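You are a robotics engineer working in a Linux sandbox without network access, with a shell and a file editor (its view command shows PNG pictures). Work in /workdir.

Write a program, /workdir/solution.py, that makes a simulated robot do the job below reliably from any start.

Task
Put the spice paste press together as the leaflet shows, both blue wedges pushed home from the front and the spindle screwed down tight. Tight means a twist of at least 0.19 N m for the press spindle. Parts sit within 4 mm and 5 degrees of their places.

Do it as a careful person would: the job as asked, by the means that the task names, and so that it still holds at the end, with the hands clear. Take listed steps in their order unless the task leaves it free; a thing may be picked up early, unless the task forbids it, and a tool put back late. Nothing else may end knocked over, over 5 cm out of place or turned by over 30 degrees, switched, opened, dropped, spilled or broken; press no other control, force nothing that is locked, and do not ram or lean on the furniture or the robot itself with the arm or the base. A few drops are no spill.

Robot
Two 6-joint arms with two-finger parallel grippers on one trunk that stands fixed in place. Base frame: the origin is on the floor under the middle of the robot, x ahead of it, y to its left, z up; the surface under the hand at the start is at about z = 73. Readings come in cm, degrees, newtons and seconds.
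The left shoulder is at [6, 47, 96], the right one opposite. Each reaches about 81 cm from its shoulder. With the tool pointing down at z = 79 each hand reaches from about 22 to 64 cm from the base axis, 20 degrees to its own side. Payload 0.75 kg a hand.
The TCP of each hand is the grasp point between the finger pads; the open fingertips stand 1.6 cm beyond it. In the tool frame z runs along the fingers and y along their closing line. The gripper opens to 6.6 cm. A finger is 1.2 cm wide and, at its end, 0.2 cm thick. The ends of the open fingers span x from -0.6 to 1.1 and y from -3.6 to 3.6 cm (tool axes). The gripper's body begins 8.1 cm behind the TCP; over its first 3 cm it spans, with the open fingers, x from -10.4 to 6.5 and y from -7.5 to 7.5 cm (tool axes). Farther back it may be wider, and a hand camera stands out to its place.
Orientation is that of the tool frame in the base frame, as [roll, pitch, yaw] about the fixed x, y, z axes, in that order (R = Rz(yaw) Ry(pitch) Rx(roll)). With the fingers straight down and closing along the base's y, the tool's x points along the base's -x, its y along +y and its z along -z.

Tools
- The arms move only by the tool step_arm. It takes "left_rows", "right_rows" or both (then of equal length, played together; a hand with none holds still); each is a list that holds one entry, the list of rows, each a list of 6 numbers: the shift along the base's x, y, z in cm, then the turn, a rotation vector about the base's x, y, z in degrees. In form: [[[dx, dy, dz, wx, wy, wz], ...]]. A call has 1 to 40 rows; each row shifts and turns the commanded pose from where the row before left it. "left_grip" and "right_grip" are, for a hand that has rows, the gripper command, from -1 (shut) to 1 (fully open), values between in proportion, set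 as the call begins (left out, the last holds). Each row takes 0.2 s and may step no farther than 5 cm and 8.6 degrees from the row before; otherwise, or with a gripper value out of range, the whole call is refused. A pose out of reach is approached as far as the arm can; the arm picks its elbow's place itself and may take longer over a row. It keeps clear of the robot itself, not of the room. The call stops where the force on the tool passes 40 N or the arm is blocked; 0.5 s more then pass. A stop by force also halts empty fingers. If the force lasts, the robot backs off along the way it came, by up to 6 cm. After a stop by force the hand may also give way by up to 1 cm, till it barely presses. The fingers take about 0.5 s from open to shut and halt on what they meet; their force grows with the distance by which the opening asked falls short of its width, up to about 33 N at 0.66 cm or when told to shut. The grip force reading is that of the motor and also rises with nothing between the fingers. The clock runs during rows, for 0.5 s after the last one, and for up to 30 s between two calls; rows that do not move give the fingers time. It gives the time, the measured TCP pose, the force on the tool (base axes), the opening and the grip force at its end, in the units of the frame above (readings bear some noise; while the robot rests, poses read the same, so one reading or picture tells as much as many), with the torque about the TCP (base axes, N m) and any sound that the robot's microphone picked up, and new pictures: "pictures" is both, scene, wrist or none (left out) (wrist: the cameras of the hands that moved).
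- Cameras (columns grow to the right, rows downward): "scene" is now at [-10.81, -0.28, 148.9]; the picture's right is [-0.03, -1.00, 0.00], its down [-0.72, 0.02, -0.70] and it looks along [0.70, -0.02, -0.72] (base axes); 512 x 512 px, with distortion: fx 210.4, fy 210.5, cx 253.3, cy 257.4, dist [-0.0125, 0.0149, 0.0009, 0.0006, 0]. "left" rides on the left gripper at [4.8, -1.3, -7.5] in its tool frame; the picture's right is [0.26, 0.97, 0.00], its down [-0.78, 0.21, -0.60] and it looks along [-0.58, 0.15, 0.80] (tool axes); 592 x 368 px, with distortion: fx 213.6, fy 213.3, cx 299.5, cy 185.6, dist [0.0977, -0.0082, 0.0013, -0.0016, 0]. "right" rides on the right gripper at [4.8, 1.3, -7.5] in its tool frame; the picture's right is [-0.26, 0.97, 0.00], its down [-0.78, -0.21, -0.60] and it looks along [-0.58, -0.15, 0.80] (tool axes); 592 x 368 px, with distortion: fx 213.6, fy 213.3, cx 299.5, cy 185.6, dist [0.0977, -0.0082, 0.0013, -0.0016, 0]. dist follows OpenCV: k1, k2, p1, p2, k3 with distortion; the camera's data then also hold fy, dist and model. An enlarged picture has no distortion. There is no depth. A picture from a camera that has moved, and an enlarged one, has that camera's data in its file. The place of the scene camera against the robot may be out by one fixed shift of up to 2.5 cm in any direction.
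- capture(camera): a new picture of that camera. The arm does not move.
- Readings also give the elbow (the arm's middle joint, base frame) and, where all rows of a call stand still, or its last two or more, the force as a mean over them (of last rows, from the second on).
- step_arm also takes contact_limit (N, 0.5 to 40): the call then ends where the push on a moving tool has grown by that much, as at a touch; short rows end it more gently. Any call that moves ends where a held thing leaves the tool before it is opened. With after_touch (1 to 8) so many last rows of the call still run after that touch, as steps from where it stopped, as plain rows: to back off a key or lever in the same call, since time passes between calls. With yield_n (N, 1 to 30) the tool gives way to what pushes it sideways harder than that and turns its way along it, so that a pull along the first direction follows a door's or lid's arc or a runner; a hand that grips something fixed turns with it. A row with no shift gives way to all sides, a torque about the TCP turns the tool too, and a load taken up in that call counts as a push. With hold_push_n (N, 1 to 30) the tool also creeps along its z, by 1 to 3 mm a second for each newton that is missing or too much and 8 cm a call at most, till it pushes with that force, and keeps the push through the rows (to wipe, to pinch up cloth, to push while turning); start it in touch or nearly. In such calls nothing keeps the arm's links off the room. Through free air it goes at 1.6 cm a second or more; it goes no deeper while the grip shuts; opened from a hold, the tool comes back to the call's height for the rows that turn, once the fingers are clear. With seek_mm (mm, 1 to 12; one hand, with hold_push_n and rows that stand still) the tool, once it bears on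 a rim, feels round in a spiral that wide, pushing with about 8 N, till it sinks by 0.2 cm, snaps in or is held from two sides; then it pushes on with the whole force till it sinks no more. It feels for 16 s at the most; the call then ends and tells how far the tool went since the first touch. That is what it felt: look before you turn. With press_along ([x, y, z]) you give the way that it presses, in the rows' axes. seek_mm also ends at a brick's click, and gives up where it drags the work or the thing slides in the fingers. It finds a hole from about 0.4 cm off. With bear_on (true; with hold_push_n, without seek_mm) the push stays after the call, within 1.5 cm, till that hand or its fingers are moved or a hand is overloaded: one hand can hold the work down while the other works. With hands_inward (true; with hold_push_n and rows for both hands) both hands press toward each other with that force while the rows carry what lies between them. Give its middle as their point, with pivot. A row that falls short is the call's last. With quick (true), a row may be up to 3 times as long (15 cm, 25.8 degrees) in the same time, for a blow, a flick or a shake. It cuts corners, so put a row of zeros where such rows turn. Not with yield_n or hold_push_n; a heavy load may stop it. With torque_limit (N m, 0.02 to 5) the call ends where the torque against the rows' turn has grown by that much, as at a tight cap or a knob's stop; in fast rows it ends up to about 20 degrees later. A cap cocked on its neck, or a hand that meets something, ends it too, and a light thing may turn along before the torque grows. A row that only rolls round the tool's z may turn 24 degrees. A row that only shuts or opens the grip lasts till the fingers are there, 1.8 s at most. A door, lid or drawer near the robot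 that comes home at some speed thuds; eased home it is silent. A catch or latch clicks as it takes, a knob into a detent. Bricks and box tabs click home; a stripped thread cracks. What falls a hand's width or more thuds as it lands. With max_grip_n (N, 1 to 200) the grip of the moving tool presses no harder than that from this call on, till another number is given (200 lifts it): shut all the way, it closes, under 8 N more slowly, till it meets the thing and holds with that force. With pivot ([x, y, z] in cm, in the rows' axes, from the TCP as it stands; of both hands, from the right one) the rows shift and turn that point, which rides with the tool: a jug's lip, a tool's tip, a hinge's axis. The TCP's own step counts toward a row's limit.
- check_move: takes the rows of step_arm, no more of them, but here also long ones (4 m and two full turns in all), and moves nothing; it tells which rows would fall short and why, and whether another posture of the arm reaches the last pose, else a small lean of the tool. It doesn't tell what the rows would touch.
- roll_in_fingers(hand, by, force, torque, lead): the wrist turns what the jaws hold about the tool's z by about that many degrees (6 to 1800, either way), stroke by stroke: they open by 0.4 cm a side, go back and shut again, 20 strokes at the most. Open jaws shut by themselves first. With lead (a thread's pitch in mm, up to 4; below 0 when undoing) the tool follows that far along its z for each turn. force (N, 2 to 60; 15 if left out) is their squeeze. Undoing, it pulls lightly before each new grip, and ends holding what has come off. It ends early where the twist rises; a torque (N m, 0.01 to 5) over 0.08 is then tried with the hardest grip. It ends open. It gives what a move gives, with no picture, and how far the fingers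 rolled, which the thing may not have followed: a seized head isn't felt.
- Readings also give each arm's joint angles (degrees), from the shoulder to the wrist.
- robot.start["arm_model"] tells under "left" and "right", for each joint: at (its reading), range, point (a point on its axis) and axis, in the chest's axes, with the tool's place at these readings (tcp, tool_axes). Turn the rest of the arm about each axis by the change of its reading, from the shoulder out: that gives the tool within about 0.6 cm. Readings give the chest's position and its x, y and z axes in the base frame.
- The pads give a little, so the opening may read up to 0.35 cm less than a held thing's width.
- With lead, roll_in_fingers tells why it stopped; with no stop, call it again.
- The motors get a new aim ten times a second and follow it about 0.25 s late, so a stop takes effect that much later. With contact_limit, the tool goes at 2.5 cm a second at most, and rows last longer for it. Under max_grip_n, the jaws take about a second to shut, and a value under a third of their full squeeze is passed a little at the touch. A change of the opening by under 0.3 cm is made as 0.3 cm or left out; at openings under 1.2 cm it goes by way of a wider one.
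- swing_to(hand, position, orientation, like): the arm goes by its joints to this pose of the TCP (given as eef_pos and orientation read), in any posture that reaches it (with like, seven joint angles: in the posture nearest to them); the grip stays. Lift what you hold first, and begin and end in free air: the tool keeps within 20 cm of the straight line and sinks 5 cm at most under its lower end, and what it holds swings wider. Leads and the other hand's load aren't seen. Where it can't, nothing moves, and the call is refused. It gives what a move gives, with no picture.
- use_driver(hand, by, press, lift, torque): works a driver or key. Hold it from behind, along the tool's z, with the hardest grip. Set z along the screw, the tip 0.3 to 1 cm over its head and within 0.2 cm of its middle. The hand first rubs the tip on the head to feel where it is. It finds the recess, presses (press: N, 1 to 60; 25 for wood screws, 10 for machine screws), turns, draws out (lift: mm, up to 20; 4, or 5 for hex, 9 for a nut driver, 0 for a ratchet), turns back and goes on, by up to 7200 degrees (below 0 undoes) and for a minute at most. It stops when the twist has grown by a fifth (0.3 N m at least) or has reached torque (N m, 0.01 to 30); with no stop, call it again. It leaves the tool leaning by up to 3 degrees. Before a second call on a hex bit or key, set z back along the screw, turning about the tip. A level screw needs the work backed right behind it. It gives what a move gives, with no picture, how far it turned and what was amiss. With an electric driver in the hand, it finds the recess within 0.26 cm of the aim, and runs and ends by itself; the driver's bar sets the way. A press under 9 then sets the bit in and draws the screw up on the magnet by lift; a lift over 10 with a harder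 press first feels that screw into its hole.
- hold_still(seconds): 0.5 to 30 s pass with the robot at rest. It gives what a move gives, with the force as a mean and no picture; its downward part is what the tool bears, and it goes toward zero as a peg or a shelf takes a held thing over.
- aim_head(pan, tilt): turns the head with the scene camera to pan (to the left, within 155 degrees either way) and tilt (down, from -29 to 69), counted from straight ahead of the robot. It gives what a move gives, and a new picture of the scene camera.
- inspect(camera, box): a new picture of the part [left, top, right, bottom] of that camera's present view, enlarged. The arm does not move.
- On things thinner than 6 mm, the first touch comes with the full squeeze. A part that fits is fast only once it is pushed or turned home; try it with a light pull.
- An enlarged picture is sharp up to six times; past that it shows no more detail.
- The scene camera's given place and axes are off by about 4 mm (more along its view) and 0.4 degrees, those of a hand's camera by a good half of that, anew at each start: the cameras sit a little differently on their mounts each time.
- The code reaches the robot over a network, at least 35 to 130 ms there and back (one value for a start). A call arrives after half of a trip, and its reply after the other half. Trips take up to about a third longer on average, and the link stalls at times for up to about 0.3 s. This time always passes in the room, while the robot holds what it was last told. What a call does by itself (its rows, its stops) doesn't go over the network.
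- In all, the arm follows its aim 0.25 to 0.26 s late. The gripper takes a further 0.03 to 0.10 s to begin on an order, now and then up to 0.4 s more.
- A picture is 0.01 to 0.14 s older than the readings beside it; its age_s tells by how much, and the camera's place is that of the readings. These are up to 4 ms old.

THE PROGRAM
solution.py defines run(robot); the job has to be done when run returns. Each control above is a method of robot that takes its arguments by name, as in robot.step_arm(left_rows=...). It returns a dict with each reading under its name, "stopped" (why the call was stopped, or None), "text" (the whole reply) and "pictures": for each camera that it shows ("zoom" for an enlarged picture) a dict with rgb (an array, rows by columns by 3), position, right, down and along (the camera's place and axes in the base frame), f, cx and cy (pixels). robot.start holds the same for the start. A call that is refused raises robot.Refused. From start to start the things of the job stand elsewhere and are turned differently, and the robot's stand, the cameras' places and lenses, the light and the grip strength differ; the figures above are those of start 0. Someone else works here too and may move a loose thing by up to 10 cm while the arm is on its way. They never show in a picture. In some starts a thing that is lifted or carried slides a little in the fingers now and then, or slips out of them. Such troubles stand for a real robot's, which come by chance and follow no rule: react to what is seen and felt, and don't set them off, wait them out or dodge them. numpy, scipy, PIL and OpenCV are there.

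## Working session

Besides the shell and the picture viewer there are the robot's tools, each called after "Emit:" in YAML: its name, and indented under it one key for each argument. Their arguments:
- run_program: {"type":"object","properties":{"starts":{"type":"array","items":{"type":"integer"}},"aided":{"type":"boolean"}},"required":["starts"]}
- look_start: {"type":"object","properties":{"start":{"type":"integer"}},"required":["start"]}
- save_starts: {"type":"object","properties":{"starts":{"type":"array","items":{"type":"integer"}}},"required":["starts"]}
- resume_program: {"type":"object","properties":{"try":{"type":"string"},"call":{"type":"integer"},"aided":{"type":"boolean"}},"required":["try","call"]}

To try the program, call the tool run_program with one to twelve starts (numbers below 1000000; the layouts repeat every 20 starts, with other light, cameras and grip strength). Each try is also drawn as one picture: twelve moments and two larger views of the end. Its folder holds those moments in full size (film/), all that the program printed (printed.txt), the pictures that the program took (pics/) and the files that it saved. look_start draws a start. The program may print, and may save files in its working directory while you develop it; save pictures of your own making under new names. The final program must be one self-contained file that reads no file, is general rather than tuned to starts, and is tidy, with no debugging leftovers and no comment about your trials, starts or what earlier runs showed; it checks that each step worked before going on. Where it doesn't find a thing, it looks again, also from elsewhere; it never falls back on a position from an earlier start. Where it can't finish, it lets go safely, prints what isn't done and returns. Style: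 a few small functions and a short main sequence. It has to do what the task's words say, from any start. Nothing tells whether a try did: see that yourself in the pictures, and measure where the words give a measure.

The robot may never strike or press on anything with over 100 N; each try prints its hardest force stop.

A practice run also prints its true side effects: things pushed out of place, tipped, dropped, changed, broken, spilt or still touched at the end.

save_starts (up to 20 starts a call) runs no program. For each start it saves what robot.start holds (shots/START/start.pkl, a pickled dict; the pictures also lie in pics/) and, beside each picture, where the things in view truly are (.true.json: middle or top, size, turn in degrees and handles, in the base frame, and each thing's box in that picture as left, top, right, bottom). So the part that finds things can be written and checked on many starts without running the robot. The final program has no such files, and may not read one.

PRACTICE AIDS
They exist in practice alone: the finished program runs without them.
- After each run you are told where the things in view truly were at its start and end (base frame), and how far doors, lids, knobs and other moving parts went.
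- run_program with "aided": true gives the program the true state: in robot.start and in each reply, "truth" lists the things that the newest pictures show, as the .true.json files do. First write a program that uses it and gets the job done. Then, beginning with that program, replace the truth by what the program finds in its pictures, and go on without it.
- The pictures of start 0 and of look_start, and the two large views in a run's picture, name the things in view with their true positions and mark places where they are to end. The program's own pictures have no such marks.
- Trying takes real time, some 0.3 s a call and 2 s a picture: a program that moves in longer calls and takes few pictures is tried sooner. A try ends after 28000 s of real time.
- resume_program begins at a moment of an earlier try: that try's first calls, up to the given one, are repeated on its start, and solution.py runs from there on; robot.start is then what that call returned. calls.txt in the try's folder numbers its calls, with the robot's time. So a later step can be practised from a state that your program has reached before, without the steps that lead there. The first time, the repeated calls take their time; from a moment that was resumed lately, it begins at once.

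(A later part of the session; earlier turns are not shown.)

```bash
cd /workdir; sed -n 1,290p src/g_job.py
```

```text
# ---------------------------------------------------------------- the steps

WORKPLACE = at(34, 2.5, TABLE)                          # where both arms reach the press from above
MEETING = at(46, 0, TABLE + 18)                         # where one hand passes a part to the other
STEADY = 10                                             # degrees that the joints keep from their limits at a seat
WEDGED = 3.55                                           # the fingers' opening around a wedge that is home, and its post
KNOB = at(z=5.4)                                        # where the spindle is held to turn it
PITCH, DOWN = 0.3, -0.7                                 # of the spindle's thread, and its end's height on the beam when down
STROKE = 125                                            # degrees of the wrist's roll, either way
TIGHT = 0.55                                            # N m as read: the twist asked for, the joint's friction and a margin


def approach(cell, arm, thing, G, width):
    """Brings the open fingers around the thing, looking three times on the way."""
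    cell.grip({arm: width + 2.2})
    travel(cell, arm, thing.world @ G @ at(z=-FAR))
    for back in (NEAR, 0, None):
        if agreement(cell.look(arm)[1], cell.riders(thing)) < GOOD - 0.1 * (back is None):
            raise Lost(f"the {thing.name} is not where it was")
        if back is not None:
            cell.reach({arm: thing.world @ G @ at(z=-back)}, within=0.15 + 0.05 * back)


def withdraw(cell, arms):
    """Eases the hands, opens the fingers and draws the hands back along them until they are clear."""
    cell.ease(arms)
    cell.grip({arm: arm.width + 1.3 for arm in arms})
    cell.reach({arm: arm.hand.world @ at(z=-1.0) for arm in arms}, within=1, tries=1)
    goals = {}
    for arm in arms:
        poses = [arm.hand.world @ at(z=-back) for back in range(4, 13, 2)]
        goals[arm] = max(poses, key=lambda T: min(room(cell, arm, T), 2) + min(arm.slack(T), 0))
    cell.reach(goals, within=1, tries=2)


def plan_drag(cell, arms, goal):
    """The farthest pose toward the goal that the arms can slide the base to in one grip, and their plans."""
    base = cell.base
    way = step_between(base.world, goal)

    def plan(arm, end):
        """A grip on the post at the arm's side; one that closes along the way is the firmer."""
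        holds = [(G, width) for G, width in base.holds if G[1, 3] * arm.shoulder[1] > 0]
        firm = [(G, width) for G, width in holds if abs(G[:3, 1] @ unit(way[:3])) > 0.7]
        return choose_grip(cell, base, firm, [arm], [[base.world, end]]) or choose_grip(cell, base, holds, [arm], [[base.world, end]])

    for share in (1, 0.8, 0.6, 0.4):
        end = stepped(base.world, share * way)
        plans = [plan(arm, end) for arm in arms]
        if all(plans):
            return end, plans
    raise Failed("no way was found to hold the base")


def drag(cell, arms, goal):
    """Slides the base toward the goal, each of the arms holding the post on its side."""
    base, holds = cell.base, {}
    make_room(cell)
    goal, plans = plan_drag(cell, arms, goal)
    for arm, G, width, _ in plans:
        approach(cell, arm, base, G, width)
        holds[arm] = G
    cell.grip({arm: 0 for arm in arms})
    try:
        for _ in range(4):
            if any(abs(arm.width + 0.1 - width) > 0.5 for arm, _, width, _ in plans):
                raise Lost("the fingers do not hold the base")
            with suppress(Lost):
                cell.move({arm: goal @ G for arm, G in holds.items()}, pace=0.6, touching=True, lift=0.4)
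            DEBUG and note("slid", [(step_between(goal @ G, arm.hand.world), arm.width, cell.robot.force(arm)) for arm, G in holds.items()])
            if all(distance(arm.hand.world, goal @ G) < 1.6 for arm, G in holds.items()):
                break
    finally:
        posts = np.array([apply(arm.hand.world @ inv(G), (0, G[1, 3], 0)) for arm, G in holds.items()])
        across = posts[0] - posts[-1] if len(arms) > 1 else base.world[:3, 1]
        turn = rot(z=np.degrees(np.arctan2(-across[0], across[1])))
        base.put(at(*posts.mean(0)[:2], TABLE) @ turn @ at(y=-np.mean([G[1, 3] for G in holds.values()])))
        withdraw(cell, arms)
    if agreement(cell.locate(base, spread(1, 1, 0, 0, 0, 5))) < GOOD:
        raise Lost("the base did not follow the hands")
    DEBUG and note("  base off", step_between(goal, base.world))


def slide_base(cell, goal):
    """Slides the base to the goal: to and fro with both hands, and sideways, clear of the boards, with one."""
    for _ in range(5):
        way = step_between(cell.base.world, goal)
        if abs(way[1]) > 1.8 and cell.base.world[0, 3] < WORKPLACE[0, 3] + 3:
            arm = max(cell.arms, key=lambda arm: arm.shoulder[1] * way[1])
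            drag(cell, [arm], at(y=way[1]) @ cell.base.world)
        elif abs(way[0]) > 2 or abs(way[5]) > 8:
            drag(cell, cell.arms, at(y=-way[1] * (abs(way[1]) > 1.8)) @ goal)
        else:
            return
    raise Failed("the base could not be moved")


def bring_near(cell):
    if distance(cell.base.world, WORKPLACE) > 4:
        slide_base(cell, WORKPLACE)


def in_hand(arm, T):
    """The tool's pose that puts its load at T."""
    return T @ inv(arm.held.world) @ arm.hand.world


def reaches(arm, poses):
    """Whether the arm can hold its load in all the poses."""
    return all(arm.slack(in_hand(arm, T)) > 0 for T in poses)


def ways(part, start, stations):
    return [[T, at(z=LIFT) @ T, *stations] for T in (start @ rot(z=turn) for turn in part.turns)]


def take(cell, part, plan):
    """Closes a hand on the part as planned."""
    arm, G, width, way = plan
    part.put(way[0], part.parent)
    approach(cell, arm, part, G, width)
    short = part.shape.distance(apply(G, [(PAD, 0, z) for z in np.linspace(0, TIPS, 4)])).min()
    if short > 0.1:                                     # it lies flat, so the fingertips go down to what it lies on
        cell.grip({arm: width + 1.1})
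        cell.move({arm: part.world @ G @ at(z=short + 0.55)}, pace=0.4, touching=True)
    cell.grip({arm: 0})
    DEBUG and note("closed", arm.width, width)
    if abs(arm.width + 0.1 - width) > 0.4:
        raise Lost(f"the fingers missed the {part.name}")
    arm.held, arm.grasp.local = part, np.eye(4)
    part.put(part.world, arm.grasp)
    part.local = at(y=-(part.local @ G)[1, 3]) @ part.local     # the fingers have centred it
    part.held_roughly, part.doubt = not any(G is own for own, _ in part.holds), AT_REST


def pick(cell, part, plan):
    """Takes the part up as planned. Gives the arm."""
    arm, part.origin = plan[0], plan[3][0]
    make_room(cell, arm)
    try:
        take(cell, part, plan)
    except Lost:
        part.doubt = ASKEW
        raise
    cell.reach({arm: at(z=LIFT) @ arm.hand.world}, within=1, tries=2, pace=1.5)
    cell.look(arm)
    return arm


def release(cell, arm, T, host=None):
    arm.held.put(T, host)
    arm.held = None
    withdraw(cell, [arm])


def set_down(cell, arm, spot):
    part = arm.held
    travel(cell, arm, in_hand(arm, at(z=3) @ spot))
    cell.look(arm)
    cell.reach({arm: in_hand(arm, at(z=0.7) @ spot)}, pace=1.5)
    cell.move({arm: in_hand(arm, at(z=-0.5) @ spot)}, pace=0.5, touching=True)
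    cell.look(arm)
    if distance(part.world, spot) > 2:
        raise Lost(f"the {part.name} could not be set down")
    release(cell, arm, stepped(spot, step_between(spot, part.world) * (1, 1, 0, 0, 0, 1)))


def put_aside(cell, arm):
    """Sets the load down on the nearest free spot that the hand can bring it to, or where it came from."""
    def ease_of(spot):
        T = in_hand(arm, at(z=0.5) @ spot)
        return min(arm.slack(T), 0) + min(room(cell, arm, T), 0.3)

    set_down(cell, arm, max([*free_spots(cell, arm.held), arm.held.origin], key=ease_of))


def plan_mount(cell, part, start, arms):
    """How to hold the part, from a pose that it starts in, all the way to its seat; None if there is no way."""
    return choose_grip(cell, part, part.holds, arms, ways(part, start, part.stations()), STEADY)


def hand_over(cell, giver, meeting):
    """Holds the load out to the other hand, which takes it in a grip that suits its seat. Gives that arm."""
    part, taker = giver.held, next(arm for arm in cell.arms if arm is not giver)
    travel(cell, giver, in_hand(giver, meeting))
    cell.look(giver)
    plan = plan_mount(cell, part, part.world, [taker])
    if not plan:
        raise Lost(f"the other hand cannot take the {part.name}")
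    take(cell, part, plan)
    giver.held = None
    withdraw(cell, [giver])
    make_room(cell, taker)
    cell.look(taker)
    return taker


def fetch(cell, part):
    """Gets the part into a hand, in a grip that suits its seat: at once if it can be, else after
    setting it down elsewhere, else from the other hand. Gives the arm."""
    def plan_move(arms, goals):
        return choose_grip(cell, part, part.rough_holds, arms, [way for T in goals for way in ways(part, part.world, [T])])

    plan = plan_mount(cell, part, part.world, cell.arms)
    if plan:
        return pick(cell, part, plan)
    for spot in free_spots(cell, part) if part.stands_alone else ():
        plan = plan_move(cell.arms, [spot])
        if plan and plan_mount(cell, part, spot, cell.arms):
            set_down(cell, pick(cell, part, plan), spot)
            return fetch(cell, part)
    for lean, arm in itertools.product((45, 65), sorted(cell.arms, key=lambda arm: norm(arm.shoulder - part.world[:3, 3]))):
        toward_other = MEETING @ rot(x=lean * np.sign(arm.shoulder[1]))
        plan = plan_move([arm], [toward_other @ rot(z=yaw) @ at(*-part.shape.middle) for yaw in (0, 90, 180, 270)])
        if plan:
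            return hand_over(cell, pick(cell, part, plan), plan[3][-1])
    raise Failed(f"no way was found to hold the {part.name}")


def offset(part, target):
    """How far the corners of the part's front are from the target pose: along the way that it comes from,
    and the most across."""
    corners = part.shape.corners
    moved = apply(inv(target) @ part.world, corners) - corners
    front = moved[corners @ part.way_out < (corners @ part.way_out).min() + 0.5]
    out = front @ part.way_out
    return out, norm(front - out[:, None] * part.way_out).max()


def align(cell, arm, local, within, tries):
    """Holds the load at a pose that is given from its seat, looking and correcting until it is there."""
    part = arm.held
    for _ in range(tries):
        cell.reach({arm: in_hand(arm, part.goal() @ local)}, within=0.1 + 0.5 * within, tries=3, pace=1.5)
        cell.look(arm, (part.goal() @ local)[:3, 3])
        out, off = offset(part, part.goal() @ local)
        DEBUG and note("  align %s: out %.2f off %.2f" % (local[:3, 3], out.max(), off), twist(inv(part.goal() @ local) @ part.world))
        if max(off, *abs(out)) > 1.5:
            raise Lost(f"the {part.name} cannot be brought to its place")
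        if off < within and abs(out).max() < within + 0.2:
            break


def push(cell, arm, G, poses):
    """Leads the load, held by G, toward poses that are given from its seat, one after the other.
    Gives how far out it is seen to be then."""
    part = arm.held
    for local in poses:
        cell.move({arm: part.goal() @ local @ G}, pace=0.4, touching=True)
    cell.look(arm, part.goal()[:3, 3], PIVOTED)
    out, off = offset(part, part.goal())
    DEBUG and note("  push %s: out %.2f off %.2f" % (local[:3, 3], out.max(), off), twist(inv(part.goal()) @ part.world), cell.robot.force(arm))
    return out.max()


def push_home(cell, arm, out):
    """Pushes the load along its guides in short steps; where it sticks, eases off and leans it another way."""
    part = arm.held
    G = inv(part.world) @ arm.hand.world
    for lean in (0, 0), (0.3, 0.3), (-0.3, -0.3), (0.3, -0.3), (-0.3, 0.3):
        aside = at(*np.insert(lean, abs(part.way_out).argmax(), 0))
        back, before = [out + 0.5] if any(lean) else [], np.inf
        while out < before - 0.35:
            before, out = out, push(cell, arm, G, [aside @ at(*gap * part.way_out) for gap in (*back, out - 1.0)])
            back = []
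            if out < part.leeway:
                return True
    return False


def present(cell, arm, hover):
    """Carries the load to a little above the pose, given from its seat, in which it meets its guides."""
    part = arm.held
    rises = np.arange(2.0, 13)
    tight = [rise for rise in rises if room(cell, arm, in_hand(arm, part.goal() @ at(z=rise) @ hover)) < 1.6]
    top = max(tight, default=rises[0] - 1) + 1
    travel(cell, arm, in_hand(arm, part.goal() @ at(z=top) @ hover))
    cell.look(arm, (part.goal() @ at(z=top) @ hover)[:3, 3])
    for rise in np.linspace(top, 1.2, int(top / 5) + 2)[:-1]:
        align(cell, arm, at(z=rise) @ hover, 0.35, 3)
    align(cell, arm, at(z=0.9) @ hover, 0.25, 2)


def insert(cell, arm):
    """Sets the load into its guides, trying again where it meets their rim, and pushes it home."""
    part = arm.held
    hover, *steps = part.lead_in((inv(part.world) @ arm.hand.world)[:3, 3])
    present(cell, arm, hover)
```

```bash
cd /workdir; sed -n 290,549p src/g_job.py; cat dev/srch.py dev/t5.py dev/t4.py dev/offline.py
```

```text
    present(cell, arm, hover)
    try:
        for attempt in range(10):
            aside = at(*0.02 * attempt * apply(rot(z=140 * attempt), Y))
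            align(cell, arm, aside @ hover, 0.12, 3)
            out = push(cell, arm, inv(part.world) @ arm.hand.world, [aside @ step for step in steps])
            if out < part.entry - 0.25 and push_home(cell, arm, out):
                DEBUG and print(f"{part.name[:5]}:{attempt + 1}", end=" ")
                return
            back_out(cell, arm)
            cell.look(arm, part.goal()[:3, 3], PIVOTED)
            if not reaches(arm, part.stations()):
                break
        raise Lost(f"the {part.name} did not go in")
    except Lost:
        back_out(cell, arm)
        raise


def back_out(cell, arm):
    """Draws the load straight out of its guides."""
    part = arm.held
    way = part.goal(part.entry + 0.7 + part.leeway)[:3, 3] - part.goal(offset(part, part.goal())[0].min())[:3, 3]
    cell.move({arm: at(*way) @ arm.hand.world}, pace=1.0, touching=True)


def pinch_home(cell, wedge):
    """Closes the fingers on the wedge's head and the back of its post, which drives it home. Gives the arm."""
    grips = [wedge.seat @ G for G, _ in tool_poses([((-1.1, 0, 1.25), X, WEDGED)], TIPS) if tilt_of(G) > 140]
    arm, G = easiest(itertools.product(cell.arms, grips), cell.base.world)
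    DEBUG and note("pinch", arm_text(arm, G, 0, [cell.base.world]))
    make_room(cell, arm)
    approach(cell, arm, cell.base, G, OPEN)
    cell.grip({arm: 0})
    width = arm.width
    DEBUG and print("pinch", width, end=" ")
    withdraw(cell, [arm])
    if abs(width - WEDGED) > 0.2:
        raise Lost("the wedge is not home")
    return arm


def check_seat(cell, arm, part):
    """Makes sure that the part, now let go, is seen on its seat."""
    pictures, found = cell.look(arm, part.goal()[:3, 3])
    seated, local = agreement(found, [part]), part.local
    DEBUG and note("  seat %.2f" % seated, twist(inv(part.goal()) @ part.world))
    if seated < GOOD:
        free = agreement(best_fit(pictures, [part], cell.things + cell.robot_bodies(), part, ASKEW))
        DEBUG and print("  seat %.2f free %.2f" % (seated, free), twist(inv(part.goal()) @ part.world))
        if free < GOOD or distance(part.world, part.goal()) > 0.35:
            part.put(part.world)
            raise Lost(f"the {part.name} is not on its seat")
        part.local = local


def mount(cell, part):
    """Brings the part to its seat, going on from wherever an earlier attempt has left it."""
    arm = cell.holder(part)
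    if arm and (part.held_roughly or not reaches(arm, part.stations())):
        put_aside(cell, arm)
        arm = None
    if part not in cell.things:
        search(cell, part)
    if part.parent is not part.host:
        if not arm:
            bring_near(cell)
            arm = fetch(cell, part)
        DEBUG and checkpoint(cell, "picked " + part.name)
        insert(cell, arm)
        release(cell, arm, part.goal(), part.host)
    if isinstance(part, Wedge):
        arm = pinch_home(cell, part)
    if arm:
        check_seat(cell, arm, part)


def turn_down(cell, arm):
    """Turns the held knob through one stroke, by single degrees where it resists. Gives whether it has come tight."""
    width, slow = arm.width, 0
    for _ in range(100):
        if slow:
            cell.roll(arm, 1, 1)
            DEBUG and note("   feel %.1f %.2f %.2f" % (arm.joints[5], arm.torque, arm.width))
            if arm.torque > TIGHT or arm.width > width + 0.2:
                return True
        elif arm.joints[5] < STROKE - 10:
            try:
                cell.roll(arm, min(60, STROKE - arm.joints[5]), 4, torque_limit=0.2)
            except Lost:
                slow = 8
        else:
            break
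        slow = max(slow - 1, 3 * (arm.torque > TIGHT / 2))
    return False


def tighten(cell, spindle):
    """Screws the spindle down, stroke by stroke, until it resists with well over the twist asked for."""
    def wound_back(arm):
        """The grip on the knob that leaves the wrist the most to turn."""
        grips = [KNOB @ rot(z=turn + 90) @ rot(y=180) for turn in spindle.turns]
        return min(grips, key=lambda G: abs(arm.joints_for(spindle.world @ G)[5] + STROKE))

    bring_near(cell)
    arm, G = easiest([(arm, wound_back(arm)) for arm in cell.arms], spindle.world)
    make_room(cell, arm)
    approach(cell, arm, spindle, G, OPEN)
    for _ in range(15):
        cell.ease([arm])
        cell.grip({arm: 0})
        if not 3.8 < arm.width < 4.9:
            raise Lost("the fingers missed the knob")
        start = arm.joints[5]
        tight = turn_down(cell, arm)
        turned = arm.joints[5] - start
        spindle.seat = spindle.local = spindle.local @ pose(-Z * PITCH * turned / 360, -Z * turned)
        DEBUG and note("stroke", round(turned), arm.width, arm.torque, twist(spindle.seat))
        if tight:
            break
        cell.ease([arm])
        cell.grip({arm: OPEN})
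        cell.roll(arm, arm.joints_for(spindle.world @ wound_back(arm))[5] - arm.joints[5], 8)
        cell.look(arm, spindle.world[:3, 3])
        cell.reach({arm: spindle.world @ wound_back(arm)})
    withdraw(cell, [arm])
    cell.look(arm, spindle.world[:3, 3])
    DEBUG and print("tight", tight, "%.2f %.2f" % (spindle.seat[2, 3], spindle.local[2, 3]), end=" ")
    if not tight or spindle.local[2, 3] > DOWN + 0.35:
        raise Lost("the spindle is not down tight")


def peek(cell, place):
    """A picture of the place from the nearer hand's camera."""
    arm = min(cell.arms, key=lambda arm: norm(arm.shoulder - place))
    inward = unit((arm.shoulder - place) * (1, 1, 0))
    down = rot(z=np.degrees(np.arctan2(inward[1], inward[0]))) @ rot(x=180)
    poses = [at(*place + inward * back + Z * (back + 2)) @ down for back in (10, 13, 16, 20)]
    make_room(cell, arm)
    cell.grip({arm: OPEN})
    travel(cell, arm, max(poses, key=lambda T: min(arm.slack(T), 3) + min(room(cell, arm, T), 2)))
    picture = cell.look(arm)[0][0]
    picture.camera = Body("camera", local=arm.camera.world)
    return picture


def search(cell, part):
    """Finds a part however it lies: the scene camera suggests places, and a hand looks at each from nearby."""
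    def poses(pictures, places, count):
        seen = cell.sightings(part, pictures, places, part.rests(), TUMBLED, count)
        in_stand = len(cell.riders(part)) > 1
        return [(score, T) for score, T in seen if in_stand or at_rest(part.shape, T, [cell.table, *cell.things])]

    make_room(cell)
    scene, places = cell.overview(24), cell.places()
    ranked = sorted(poses([scene], places, 40), key=lambda s: 0.006 * norm(s[1][:2, 3] - part.world[:2, 3]) - s[0])
    for place in distinct([apply(T, part.shape.middle) for _, T in ranked], lambda a, b: norm(a - b) > 5, 4):
        near = np.vstack([places[norm(places[:, :2] - place[:2]) < 5] + Z * rise for rise in (0, 0.6, 1.2, 1.8)])
        DEBUG and CANDS.clear()
        seen = poses([scene, peek(cell, place)], near, 20)
        DEBUG and searched(cell, part, place)
        if seen and seen[0][0] > 1.08:
            part.doubt = ASKEW
            return cell.settle(part, seen[0][1])
    raise Lost(f"the {part.name} was not found")


def retreat(cell):
    """Parks the hands, with what they still hold."""
    for arm in cell.arms:
        dropped = arm.held and arm.width < 0.1
        if dropped:
            cell.forget(arm.held)
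            arm.held = None
        if dropped or (not arm.held and room(cell, arm, arm.hand.world) < 2):
            withdraw(cell, [arm])
    make_room(cell)


def recover(cell):
    """Takes the hands out of the way and looks where everything is."""
    retreat(cell)
    cell.review()
    for part in cell.parts if not any(arm.held for arm in cell.arms) else ():
        if part not in cell.things and not part.parent:
            with suppress(Lost):
                search(cell, part)


def persist(cell, step, *arguments):
    """Does a step; where it goes wrong, looks again and starts it anew."""
    for attempt in range(6):
        try:
            if attempt:
                recover(cell)
            return step(cell, *arguments)
        except Lost as trouble:
            print("Looking again:", trouble)
            DEBUG and checkpoint(cell, "lost", False)
    raise Failed("it went wrong again and again")


def look_around(cell):
    """Parks the hands, calibrates their cameras and surveys the table, with the head turned if need be."""
    for pan in (0, 15, -15):
        with suppress(Lost):
            make_room(cell)
            for arm in cell.arms:
                cell.calibrate(arm)
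            return cell.survey(pan)
    raise Failed("the press and the boards were not found")


def find_the_rest(cell):
    """Searches from nearby for the parts that the survey has missed."""
    for part in cell.parts:
        if part not in cell.things:
            search(cell, part)
    for stand in cell.stands:
        cell.leave_stand(stand)


def put_back(cell):
    """Slides the press back to where it stood; the job does not hang on that."""
    try:
        persist(cell, slide_base, cell.home)
    except Failed as trouble:
        print(f"The press is not back where it stood: {trouble}.")
        recover(cell)


def let_go(cell):
    """Sets down whatever the hands hold, and parks them."""
    for arm in cell.arms:
        if arm.held:
            put_aside(cell, arm)
    retreat(cell)


def run(robot):
    cell = Cell(robot)
    *_, right_wedge, left_wedge, spindle = cell.parts
    to_do = [("find the parts", find_the_rest),
             *((f"fit the {part.name}", mount, part) for part in cell.parts),
             ("screw the spindle down tight", tighten, spindle),
             ("slide the press back", put_back),
             *(("press the wedge home again", mount, wedge) for wedge in (right_wedge, left_wedge))]
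    try:
        look_around(cell)
        while to_do:
            persist(cell, *to_do[0][1:])
            DEBUG and checkpoint(cell, to_do[0][0])
            to_do.pop(0)
        print("The press is put together.")
    except Failed as trouble:
        print(f"Giving up: {trouble}. Not done:", "; ".join(step[0] for step in to_do))
    try:
        persist(cell, let_go)
    except Failed:
        print("The hands could not be parked.")
# offline replay of a search's second stage: cell, scene picture and hand picture at the call of a 'search' log line
exec(open('/workdir/dev/fallen.py').read().split("if __name__")[0])
KEY={'mould frame':[0],'long divider':[1],'short divider':[2],'red block':[3,4],'black block':[5,6],'pressure plate':[7],'beam':[8],'wedge':[9,10],'spindle':[11]}
def case(run,n,name):
    cell=cell_at(f'/workdir/runs/{run}/cp{n:04d}.pkl',run,n)
    part=[cell.parts[k] for k in KEY[name] if cell.parts[k] not in cell.things]
    if not part:
        part=[cell.parts[KEY[name][0]]]; cell.forget(part[0])
    calls=[l.split() for l in open(f'/workdir/runs/{run}/calls.txt')]
    side='left' if 'left' in ' '.join([c for c in calls if int(c[0])==n][0]) else 'right'
    side=[a['camera'] for k,nm,a,r in pickle.load(open(f'/workdir/runs/{run}/calls.pkl','rb'))[0] if k==n][0]
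    arm=cell.arms[side=='right']
    return cell,part[0],overview_at(cell,run,n),Picture(pic_of(run,n,side),Body('camera',local=arm.camera.world))
def crop(pic,found,point,half,scale):
    u,v=pic.project(np.array(point,float)); im=draw(pic,found,scale)[:,:,::-1]; im=cv2.copyMakeBorder(im,400,400,400,400,0)
    u,v=int(u*scale)+400,int(v*scale)+400
    return im[v-half[1]:v+half[1],u-half[0]:u+half[0]]
# whole job with injected drops
VICTIMS={}; RNG=[None]
_pick,_travel=pick,travel
def fall(cell,arm):
    part=arm.held; VICTIMS.pop(part)
    print(f'DROP {part.name} from {part.world[2,3]-TABLE:.1f} call {cell.robot.n}')
    cell.step({arm:[STILL]*4},**{arm.side+'_grip':2*min(OPEN,arm.width+0.9)/OPEN-1})
    cell.reach({arm:at(z=3)@arm.hand.world},within=2,tries=1)
    cell.grip({arm:0})
    raise Lost('injected drop')
def pick(cell,part,plan):
    rng=RNG[0]
    if VICTIMS.get(part)!='lift': return _pick(cell,part,plan)
    arm,part.origin=plan[0],plan[3][0]
    make_room(cell,arm); take(cell,part,plan)
    cell.reach({arm:at(z=rng.uniform(2,4.5))@arm.hand.world},within=1,tries=1,pace=1.5)
    cell.reach({arm:at(*rng.normal(0,0.15,2))@arm.hand.world@rot(*rng.normal(0,1.5,3))},within=1,tries=1,pace=1.5)
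    fall(cell,arm)
def travel(cell,arm,goal):
    if not arm.held or VICTIMS.get(arm.held)!='way': return _travel(cell,arm,goal)
    poses=[arm.hand.world]+route(cell,arm,goal)
    k=max(range(1,len(poses)),key=lambda k:distance(poses[k-1],poses[k]))
    for T in poses[1:k]: cell.reach({arm:T},within=1,tries=2,straight=False)
    cell.reach({arm:arm.poses_to(poses[k],False,20)[int(RNG[0].integers(1,12))]},within=1,tries=1,straight=False)
    fall(cell,arm)
@guarded
def run(robot,spy):
    cell=spy[0]=Cell(Spy(robot))
    rng=RNG[0]=np.random.default_rng(int(robot.start['left_eef_pos'][0]*100)+SEED)
    for k in (rng.choice([1,2]),rng.choice([3,4,5,6,9,10]),rng.choice([0,7,8]),11): VICTIMS[cell.parts[k]]=rng.choice(['lift','way'],p=(0.4,0.6))
    look_around(cell); find_the_rest(cell); note()
    steps=[(mount,p) for p in cell.parts]+[(tighten,cell.parts[-1]),(put_back,)]+[(mount,p) for p in cell.parts[-3:-1]]
    for k,s in enumerate(steps):
        name=s[-1].name if len(s)>1 else 'back'
        try: persist(cell,*s); checkpoint(cell,'done '+name)
        except Failed as e:
            print('FAILED',name,e); checkpoint(cell,'failed '+name); persist(cell,let_go)
            if k in (0,8) or k>=11: break
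    persist(cell,let_go)
SEED=1
def drop(cell,part,rng):
    plan=choose_grip(cell,part,part.holds,cell.arms,ways(part,part.world,[]))
    if not plan: return
    arm=pick(cell,part,plan)
    if rng.random()<0.4: T=at(*rng.normal(0,0.2,2),rng.uniform(-2.0,0))@arm.hand.world@rot(*rng.normal(0,1.5,3))
    else:
        way=unit((WORKPLACE[:3,3]-part.world[:3,3])*(1,1,0))
        T=at(*way*rng.uniform(2,14)+Z*rng.uniform(3,6))@arm.hand.world@rot(*rng.normal(0,(4,4,15)))
    if room(cell,arm,T)>0.3: cell.reach({arm:T},within=1)
    z=part.world[2,3]
    cell.forget(part); arm.held=None
    cell.step({arm:[STILL]*5},**{arm.side+'_grip':1})
    note('dropped',part.name,'from %.1f'%(z-TABLE))
    return z
@guarded
def run(robot,spy):
    cell=spy[0]=Cell(Spy(robot))
    look_around(cell); find_the_rest(cell); note()
    rng=np.random.default_rng(int(robot.start['left_eef_pos'][0]*100))
    order=[1,2,11,int(rng.choice([0,8,9])),int(rng.choice([3,5]))]
    for k in rng.permutation(order):
        part=cell.parts[k]
        try:
            if drop(cell,part,rng) is None: continue
        except Failed as e:
            note('trouble',e); recover(cell); continue
        try: search(cell,part)
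        except Lost as e: note(e)
        part.doubt=AT_REST
        make_room(cell); cell.review(); checkpoint(cell,'dropped %d'%k)
        pickle.dump(cell.robot.truths,open(f'truth{cell.robot.n:04d}.pkl','wb'))
exec(open('/workdir/dev/lib.py').read())
exec(open("/workdir/dev/debug.py").read().replace("open(\x27log.txt\x27,\x27a\x27)","open(\x27/dev/null\x27,\x27a\x27)")); note=print=_print
def loadpic(path):
    d=json.load(open(path[:-4]+'.json')); d['rgb']=cv2.imread(path)[:,:,::-1]; return d
class Fake:
    Refused=Exception
    def __init__(s,start): s.start=start
def reading(run,n):
    for k,name,a,r in pickle.load(open(f'/workdir/runs/{run}/calls.pkl','rb'))[0][::-1]:
        if k<=n and 'left_eef_pos' in r: return r
def cell_at(cp,run,n): return restore(Fake(reading(run,n)),cp)
def pic_of(run,n,kind):
    """the picture that call n took"""
    calls=[l.split() for l in open(f'/workdir/runs/{run}/calls.txt')]
    names={'left':'capture','right':'capture','zoom':'inspect'}
    later=sum(1 for c in calls if c[3]==names[kind] and int(c[0])>n)
    fs=sorted([f for f in glob.glob(f'/workdir/runs/{run}/pics/*.png') if (('zoom' in f)==(kind=='zoom')) and 'scene' not in f],key=lambda f:int(os.path.basename(f).split('_')[0]))
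    return loadpic(fs[-1-later])
def overview_at(cell,run,n):
    """the stitched picture of the inspect calls that end at or before call n"""
    calls=[l.split() for l in open(f'/workdir/runs/{run}/calls.txt')]
    ks=[int(c[0]) for c in calls if c[3]=='inspect' and int(c[0])<=n]; last=[ks[-1]]
    while last[0]-1 in ks: last.insert(0,last[0]-1)
    return Picture(stitched([pic_of(run,k,'zoom') for k in last]),cell.head)
def show(pic,found,scale=1,name='/tmp/a.jpg',crop=None):
    im=draw(pic,found,scale)[:,:,::-1]
    cv2.imwrite(name,im if crop is None else im[crop[1]:crop[3],crop[0]:crop[2]])
```

```bash
cd /workdir; cat dev/ed.py; cat dev/fallen.py; sed -n 1,200p dev/debug.py; ls runs | tail -30; for s in 10 13 17 18 19 14 15; do echo "== $s"; grep -n "DROP\|FAILED\|search\|Looking" runs/040_start$s/printed.txt | head -20; done
```

```text
def sub(f,a,b):
    f='/workdir/'+f; s=open(f).read(); assert s.count(a)==1,(f,a,s.count(a)); open(f,'w').write(s.replace(a,b))
def between(f,a,b,new):
    """replace from a up to (not including) b; b None = end of file"""
    f='/workdir/'+f; s=open(f).read(); assert s.count(a)==1,(f,a,s.count(a)); i=s.index(a); j=len(s) if b is None else s.index(b,i+1); open(f,'w').write(s[:i]+new+s[j:])
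A,B,C,D,E,F,G=('src/'+n+'.py' for n in 'a_geom b_models c_see d_arm e_cell f_plan g_job'.split())
# offline: search for dropped parts in the 037 pictures
exec(open('/workdir/dev/offline.py').read())
import re
NAMES={0:'mould frame',1:'long divider',2:'short divider',3:'red press block',5:'black press block',7:'pressure plate',8:'press beam',9:'locking wedge',11:'press spindle'}
def cases(starts):
    for s in starts:
        run=f'037_start{s}'
        for k,n in re.findall(r'== dropped (\d+): call (\d+)',open(f'/workdir/runs/{run}/log.txt').read()):
            yield run,int(k),int(n)
def truth_of(run,n,name):
    calls=pickle.load(open(f'/workdir/runs/{run}/calls.pkl','rb'))[0]; out={}
    for k,nm,a,r in calls:
        if n-4<k<=n and r.get('truth'):
            for t in (r['truth']['things'] if isinstance(r['truth'],dict) else r['truth']): out[t['name'],tuple(t['centre'])]=t
    return [t for t in out.values() if t['name']==name]
def load(run,k,n):
    cell=cell_at(f'/workdir/runs/{run}/cp{n:04d}.pkl',run,n); return cell,cell.parts[k],overview_at(cell,run,n)
def error(cell,part,run,k,n):
    off=np.array(truth_of(run,n,'paste press base')[0]['centre'])-apply(cell.base.world,cell.base.shape.middle)
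    c=apply(part.world,part.shape.middle)+off; t=min(truth_of(run,n,NAMES[k]),key=lambda t:norm(t['centre']-c))
    return c-t['centre'],t['tilt']
if __name__=='__main__':
    for run,k,n in cases(range(10)):
        cell=cell_at(f'/workdir/runs/{run}/cp{n:04d}.pkl',run,n); part=cell.parts[k]
        e,t=error(cell,part,run,k,n)
        _print(run[-1],part.name[:7],n,'tilt',t,np.round(e,1) if part in cell.things else 'LOST',end='; ')


# ================= DEV ONLY
import pickle, time, traceback, os, sys
np.set_printoptions(precision=2,suppress=True,linewidth=200)
_print=print
def note(*a,**k):
    with open('log.txt','a') as f: _print(*a,**k,file=f)
def print(*a,**k):
    _print(*a,**k); note(*a,**{q:v for q,v in k.items() if q!='file'})
SPENT={}
class Spy:
    def __init__(s,robot,n=0): s.r=robot; s.start=robot.start; s.n=n; s.Refused=robot.Refused; s.truth=None; s.truths={}; s.calls=[]; s.last=robot.start
    def force(s,arm): return next(np.array(r[arm.side+'_force']) for _,_,_,r in s.calls[::-1] if arm.side+'_force' in r)
    def __getattr__(s,name):
        f=getattr(s.r,name)
        def g(**k):
            t=time.time(); r=f(**k); s.n+=1; SPENT[name]=SPENT.get(name,0)+time.time()-t
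            if r.get('truth'): s.truth=r['truth']; s.truths=r['truth'] if name=='inspect' else s.truths
            s.calls.append((s.n,name,k,{a:b for a,b in r.items() if a!='pictures'}))
            if r['stopped'] or 'out of reach' in r['text'] or 'sound' in r['text'] or 'heard' in r['text']: note(f'   !! call {s.n} {name}',[l for l in r['text'].split('\n') if not l.startswith(('left_','right_','chest','head','time','left joints','right joints'))])
            s.last=r
            return r
        return g
def truth_text(tr):
    try:
        tr=tr['things'] if isinstance(tr,dict) else tr
        b=[t for t in tr if 'base' in t['name']][0]; a=(b['yaw']+180)%180-90; B=at(*b['centre'][:2],0)@rot(z=a); out=f"base {b['centre'][:2]} {a:.0f};"
        for t in tr:
            p=apply(inv(B),t['centre'])
            if t is not b and abs(p[0])<9 and abs(p[1])<13: out+=f" {t['name'].split()[0][:3]}{t['name'].split()[-1][:3]} {p[0]:.1f} {p[1]:.1f} {p[2]:.1f} y{(t['yaw']-a+45)%90-45:.0f} t{t['tilt']};"
        return out
    except Exception as e: return repr(e)
def arm_text(arm,G,width,way): return f'{arm.side} at {G[:3,3]} x {G[:3,0]} z {G[:3,2]} q {arm.joints_for(way[0]@G).round()} {arm.joints_for(way[min(2,len(way)-1)]@G).round()}'
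LOOKS=[0]
def _log(self,arm,pictures,found,before,cov):
    LOOKS[0]+=1
    st=[t for t in self.things if t is not arm.held]
    txt=f'    look@{self.robot.n} {arm.side[0]} '
    for p in pictures:
        f=[e for e in found if e.picture is p]
        txt+=f'[{agreement(f,st):.2f}/{sum(len(e.points) for e in f if e.body is not arm.held)}'+(f' held {agreement(f,[arm.held]):.2f}/{sum(len(e.points) for e in f if e.body is arm.held)}' if arm.held else '')+'] '
    txt+=f'd{twist(inv(before[arm.hand])@arm.hand.local)} s{np.sqrt(np.diag(cov))[[0,3]]}'
    if arm.held: txt+=f' grasp{twist(arm.grasp.local)}'
    note(txt)
    ims=[draw(p,found,1.5 if k==0 else 552/p.extent[1]) for k,p in enumerate(pictures)]
    h=min(i.shape[0] for i in ims)
    cv2.imwrite(f'look{self.robot.n:04d}.jpg',np.hstack([i[:h] for i in ims])[:,:,::-1])
    CAL.append((arm.side,arm.joints,arm.reported,arm.hand.local,agreement(found)))
CAL=[]; CANDS=[]; MISSES=[]
Cell.log=_log
def _plain(cell):
    bodies=[cell.base,*cell.parts,*cell.boards,*cell.stands,*[b for a in cell.arms for b in (a.grasp,a.hand,a.camera)]]
    ix=lambda b: None if b is None else bodies.index(b)
    return dict(n=cell.robot.n,poses=[(b.local,ix(b.parent)) for b in bodies],
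      known=[ix(t) for t in cell.things],arms=[(a.errors,a.cov,a.command,(a.trail,a.trail_cov),a.learnt_at,ix(a.held)) for a in cell.arms],
      head=cell.head.local,wide=dict(rgb=cell.wide.rgb.astype(np.uint8),f=cell.wide.focus[0],fy=cell.wide.focus[1],cx=cell.wide.centre[0],cy=cell.wide.centre[1],dist=cell.wide.dist),tc=cell.table_colour,
      back=cell.limits[-1].shape.corners[:,0].min(),home=getattr(cell,'home',None),start={'arm_model':cell.robot.start['arm_model'],'pictures':{k:{a:b for a,b in v.items() if a!='rgb'} for k,v in cell.robot.start['pictures'].items()}})
def checkpoint(cell,name,quiet=True):
    note(f'== {name}: call {cell.robot.n} t={time.time()-T0:.0f}s')
    note('   truth',truth_text(cell.robot.truths))
    pickle.dump(_plain(cell),open(f'cp{cell.robot.n:04d}.pkl','wb'))
def restore(robot,path):
    d=pickle.load(open(path,'rb')); spy=Spy(robot,d['n'])
    spy.start={**robot.start,**d['start']}
    if 'left_eef_pos' not in spy.start:
        spy.start={**spy.step_arm(left_rows=[[[0]*6]]),**d['start']}
    cell=Cell(spy)
    bodies=[cell.base,*cell.parts,*cell.boards,*cell.stands,*[b for a in cell.arms for b in (a.grasp,a.hand,a.camera)]]
    for b,(T,p) in zip(bodies,d['poses']): b.local,b.parent=T,None if p is None else bodies[p]
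    cell.things=[bodies[i] for i in d['known']]
    for a,v in zip(cell.arms,d['arms']):
        a.errors,a.cov,a.command,tr,a.learnt_at=v[:5]; a.trail,a.trail_cov=tr if len(tr)==2 else (a.trail,a.trail_cov); a.held=None if v[5] is None else bodies[v[5]]; a.read(spy.start)
    cell.head=Body('head',local=d['head']); cell.wide=Picture(d['wide'],cell.head); cell.table_colour=d['tc']; cell.home=d['home']
    cell.limits.append(Body("towel rail", Shape([box((10.5, 30), (-34, -26), (27, 32))], pitch=1), d['home']))
    cell.limits.append(Body('back',Shape([box((d['back'],150),150,(0,200))],pitch=50)))
    return cell
T0=time.time()
def guarded(main):
    def run(robot):
        spy=[None]
        try: main(robot,spy)
        except Exception as e: note(traceback.format_exc()); print('EXC',repr(e))
        if spy[0] is not None: pickle.dump((spy[0].robot.calls,CAL,MISSES),open('calls.pkl','wb'))
        note('real time',round(time.time()-T0),{k:round(v) for k,v in SPENT.items()})
    return run

def searched(cell,part,place):
    note('  search',part.name,'call',cell.robot.n,'at',place)
    for s,T,per in sorted(CANDS,key=lambda c:-c[0])[:3]: note('     %.2f'%s,apply(T,part.shape.middle),'tilt %.0f'%tilt_of(T),[(float(a),float(b),c) for a,b,c in per])
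    pickle.dump(_plain(cell),open(f'cp{cell.robot.n:04d}.pkl','wb'))
037_start8
037_start9
038_start10
038_start11
038_start12
038_start13
038_start14
038_start15
038_start16
038_start17
039_start40
039_start41
039_start42
039_start43
039_start44
039_start45
039_start46
039_start47
039_start48
039_start49
040_start10
040_start11
040_start12
040_start13
040_start14
040_start15
040_start16
040_start17
040_start18
040_start19
== 10
1:DROP mould frame from 4.0 call 69
2:Looking again: injected drop
3:mould:1 DROP long divider from 2.7 call 149
4:Looking again: injected drop
5:Looking again: the long divider is not where it was
7:FAILED long divider no way was found to hold the long divider
8:short:1 red b:1 red b:1 DROP black block from 6.7 call 364
9:Looking again: injected drop
11:black:1 Looking again: the right camera does not show what it should
14:Looking again: stopped in row 11 (right hand): the held thing left the tool
16:black:1 press:1 beam:1 wedge:2 pinch 3.52 wedge:1 pinch 3.52 DROP spindle from 5.2 call 885
17:Looking again: injected drop
== 13
1:mould:1 DROP long divider from 19.0 call 120
2:Looking again: injected drop
4:FAILED long divider no way was found to hold the long divider
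5:short:1 Looking again: the red block is not where it was
9:red b:1 red b:1 DROP black block from 3.2 call 376
10:Looking again: injected drop
13:black:1 black:1 press:1 DROP beam from 4.3 call 608
14:Looking again: injected drop
17:beam:1 wedge:1 pinch 3.54 wedge:1 pinch 3.54 DROP spindle from 6.9 call 862
18:Looking again: injected drop
== 17
1:mould:1 DROP long divider from 10.1 call 91
2:Looking again: injected drop
3:FAILED long divider no way was found to hold the long divider
4:short:1 red b:1 red b:1 DROP black block from 4.0 call 267
5:Looking again: injected drop
7:black:1 black:1 DROP pressure plate from 3.4 call 416
8:Looking again: injected drop
10:press:1 beam:2 wedge:2 pinch 3.53 wedge:1 pinch 3.56 DROP spindle from 11.0 call 736
11:Looking again: injected drop
== 18
1:mould:1 long :1 DROP short divider from 10.4 call 138
2:Looking again: injected drop
3:FAILED short divider no way was found to hold the short divider
4:Looking again: the red block is not where it was
7:DROP red block from 15.9 call 223
8:Looking again: injected drop
9:red b:1 red b:1 black:1 black:1 press:1 DROP beam from 12.6 call 568
10:Looking again: injected drop
11:beam:1 wedge:1 pinch 3.54 wedge:1 pinch 3.54 DROP spindle from 3.3 call 815
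12:Looking again: injected drop
15:Looking again: the spindle is not on its seat
18:Looking again: the spindle is not on its seat
21:Looking again: the spindle is not on its seat
24:Looking again: the spindle is not on its seat
26:Looking again: the spindle is not on its seat
27:FAILED spindle it went wrong again and again
== 19
1:DROP mould frame from 2.6 call 49
2:Looking again: injected drop
3:mould:1 DROP long divider from 3.3 call 139
4:Looking again: injected drop
5:FAILED long divider no way was found to hold the long divider
6:short:1 red b:1 red b:1 DROP black block from 3.2 call 325
7:Looking again: injected drop
9:black:1 black:1 press:1 beam:2 wedge:1 pinch 3.53 wedge:1 pinch 3.53 DROP spindle from 3.2 call 756
10:Looking again: injected drop
== 14
1:mould:1 DROP long divider from 3.0 call 96
2:Looking again: injected drop
3:FAILED long divider no way was found to hold the long divider
4:short:1 Looking again: stopped in row 3 (right hand): the held thing left the tool
6:red b:1 red b:2 DROP black block from 2.8 call 339
7:Looking again: injected drop
9:black:1 black:1 DROP pressure plate from 10.7 call 485
10:Looking again: injected drop
12:press:1 beam:1 wedge:1 pinch 3.54 wedge:1 pinch 3.54 DROP spindle from 3.6 call 791
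13:Looking again: injected drop
== 15
1:DROP mould frame from 14.9 call 52
2:Looking again: injected drop
3:mould:1 long :1 DROP short divider from 6.7 call 177
4:Looking again: injected drop
5:short:1 red b:1 red b:1 black:1 DROP black block from 3.4 call 415
6:Looking again: injected drop
7:black:1 press:2 beam:1 wedge:1 pinch 3.52 wedge:1 pinch 3.52 DROP spindle from 9.2 call 774
8:Looking again: injected drop
9:FAILED spindle no way was found to hold the spindle
```

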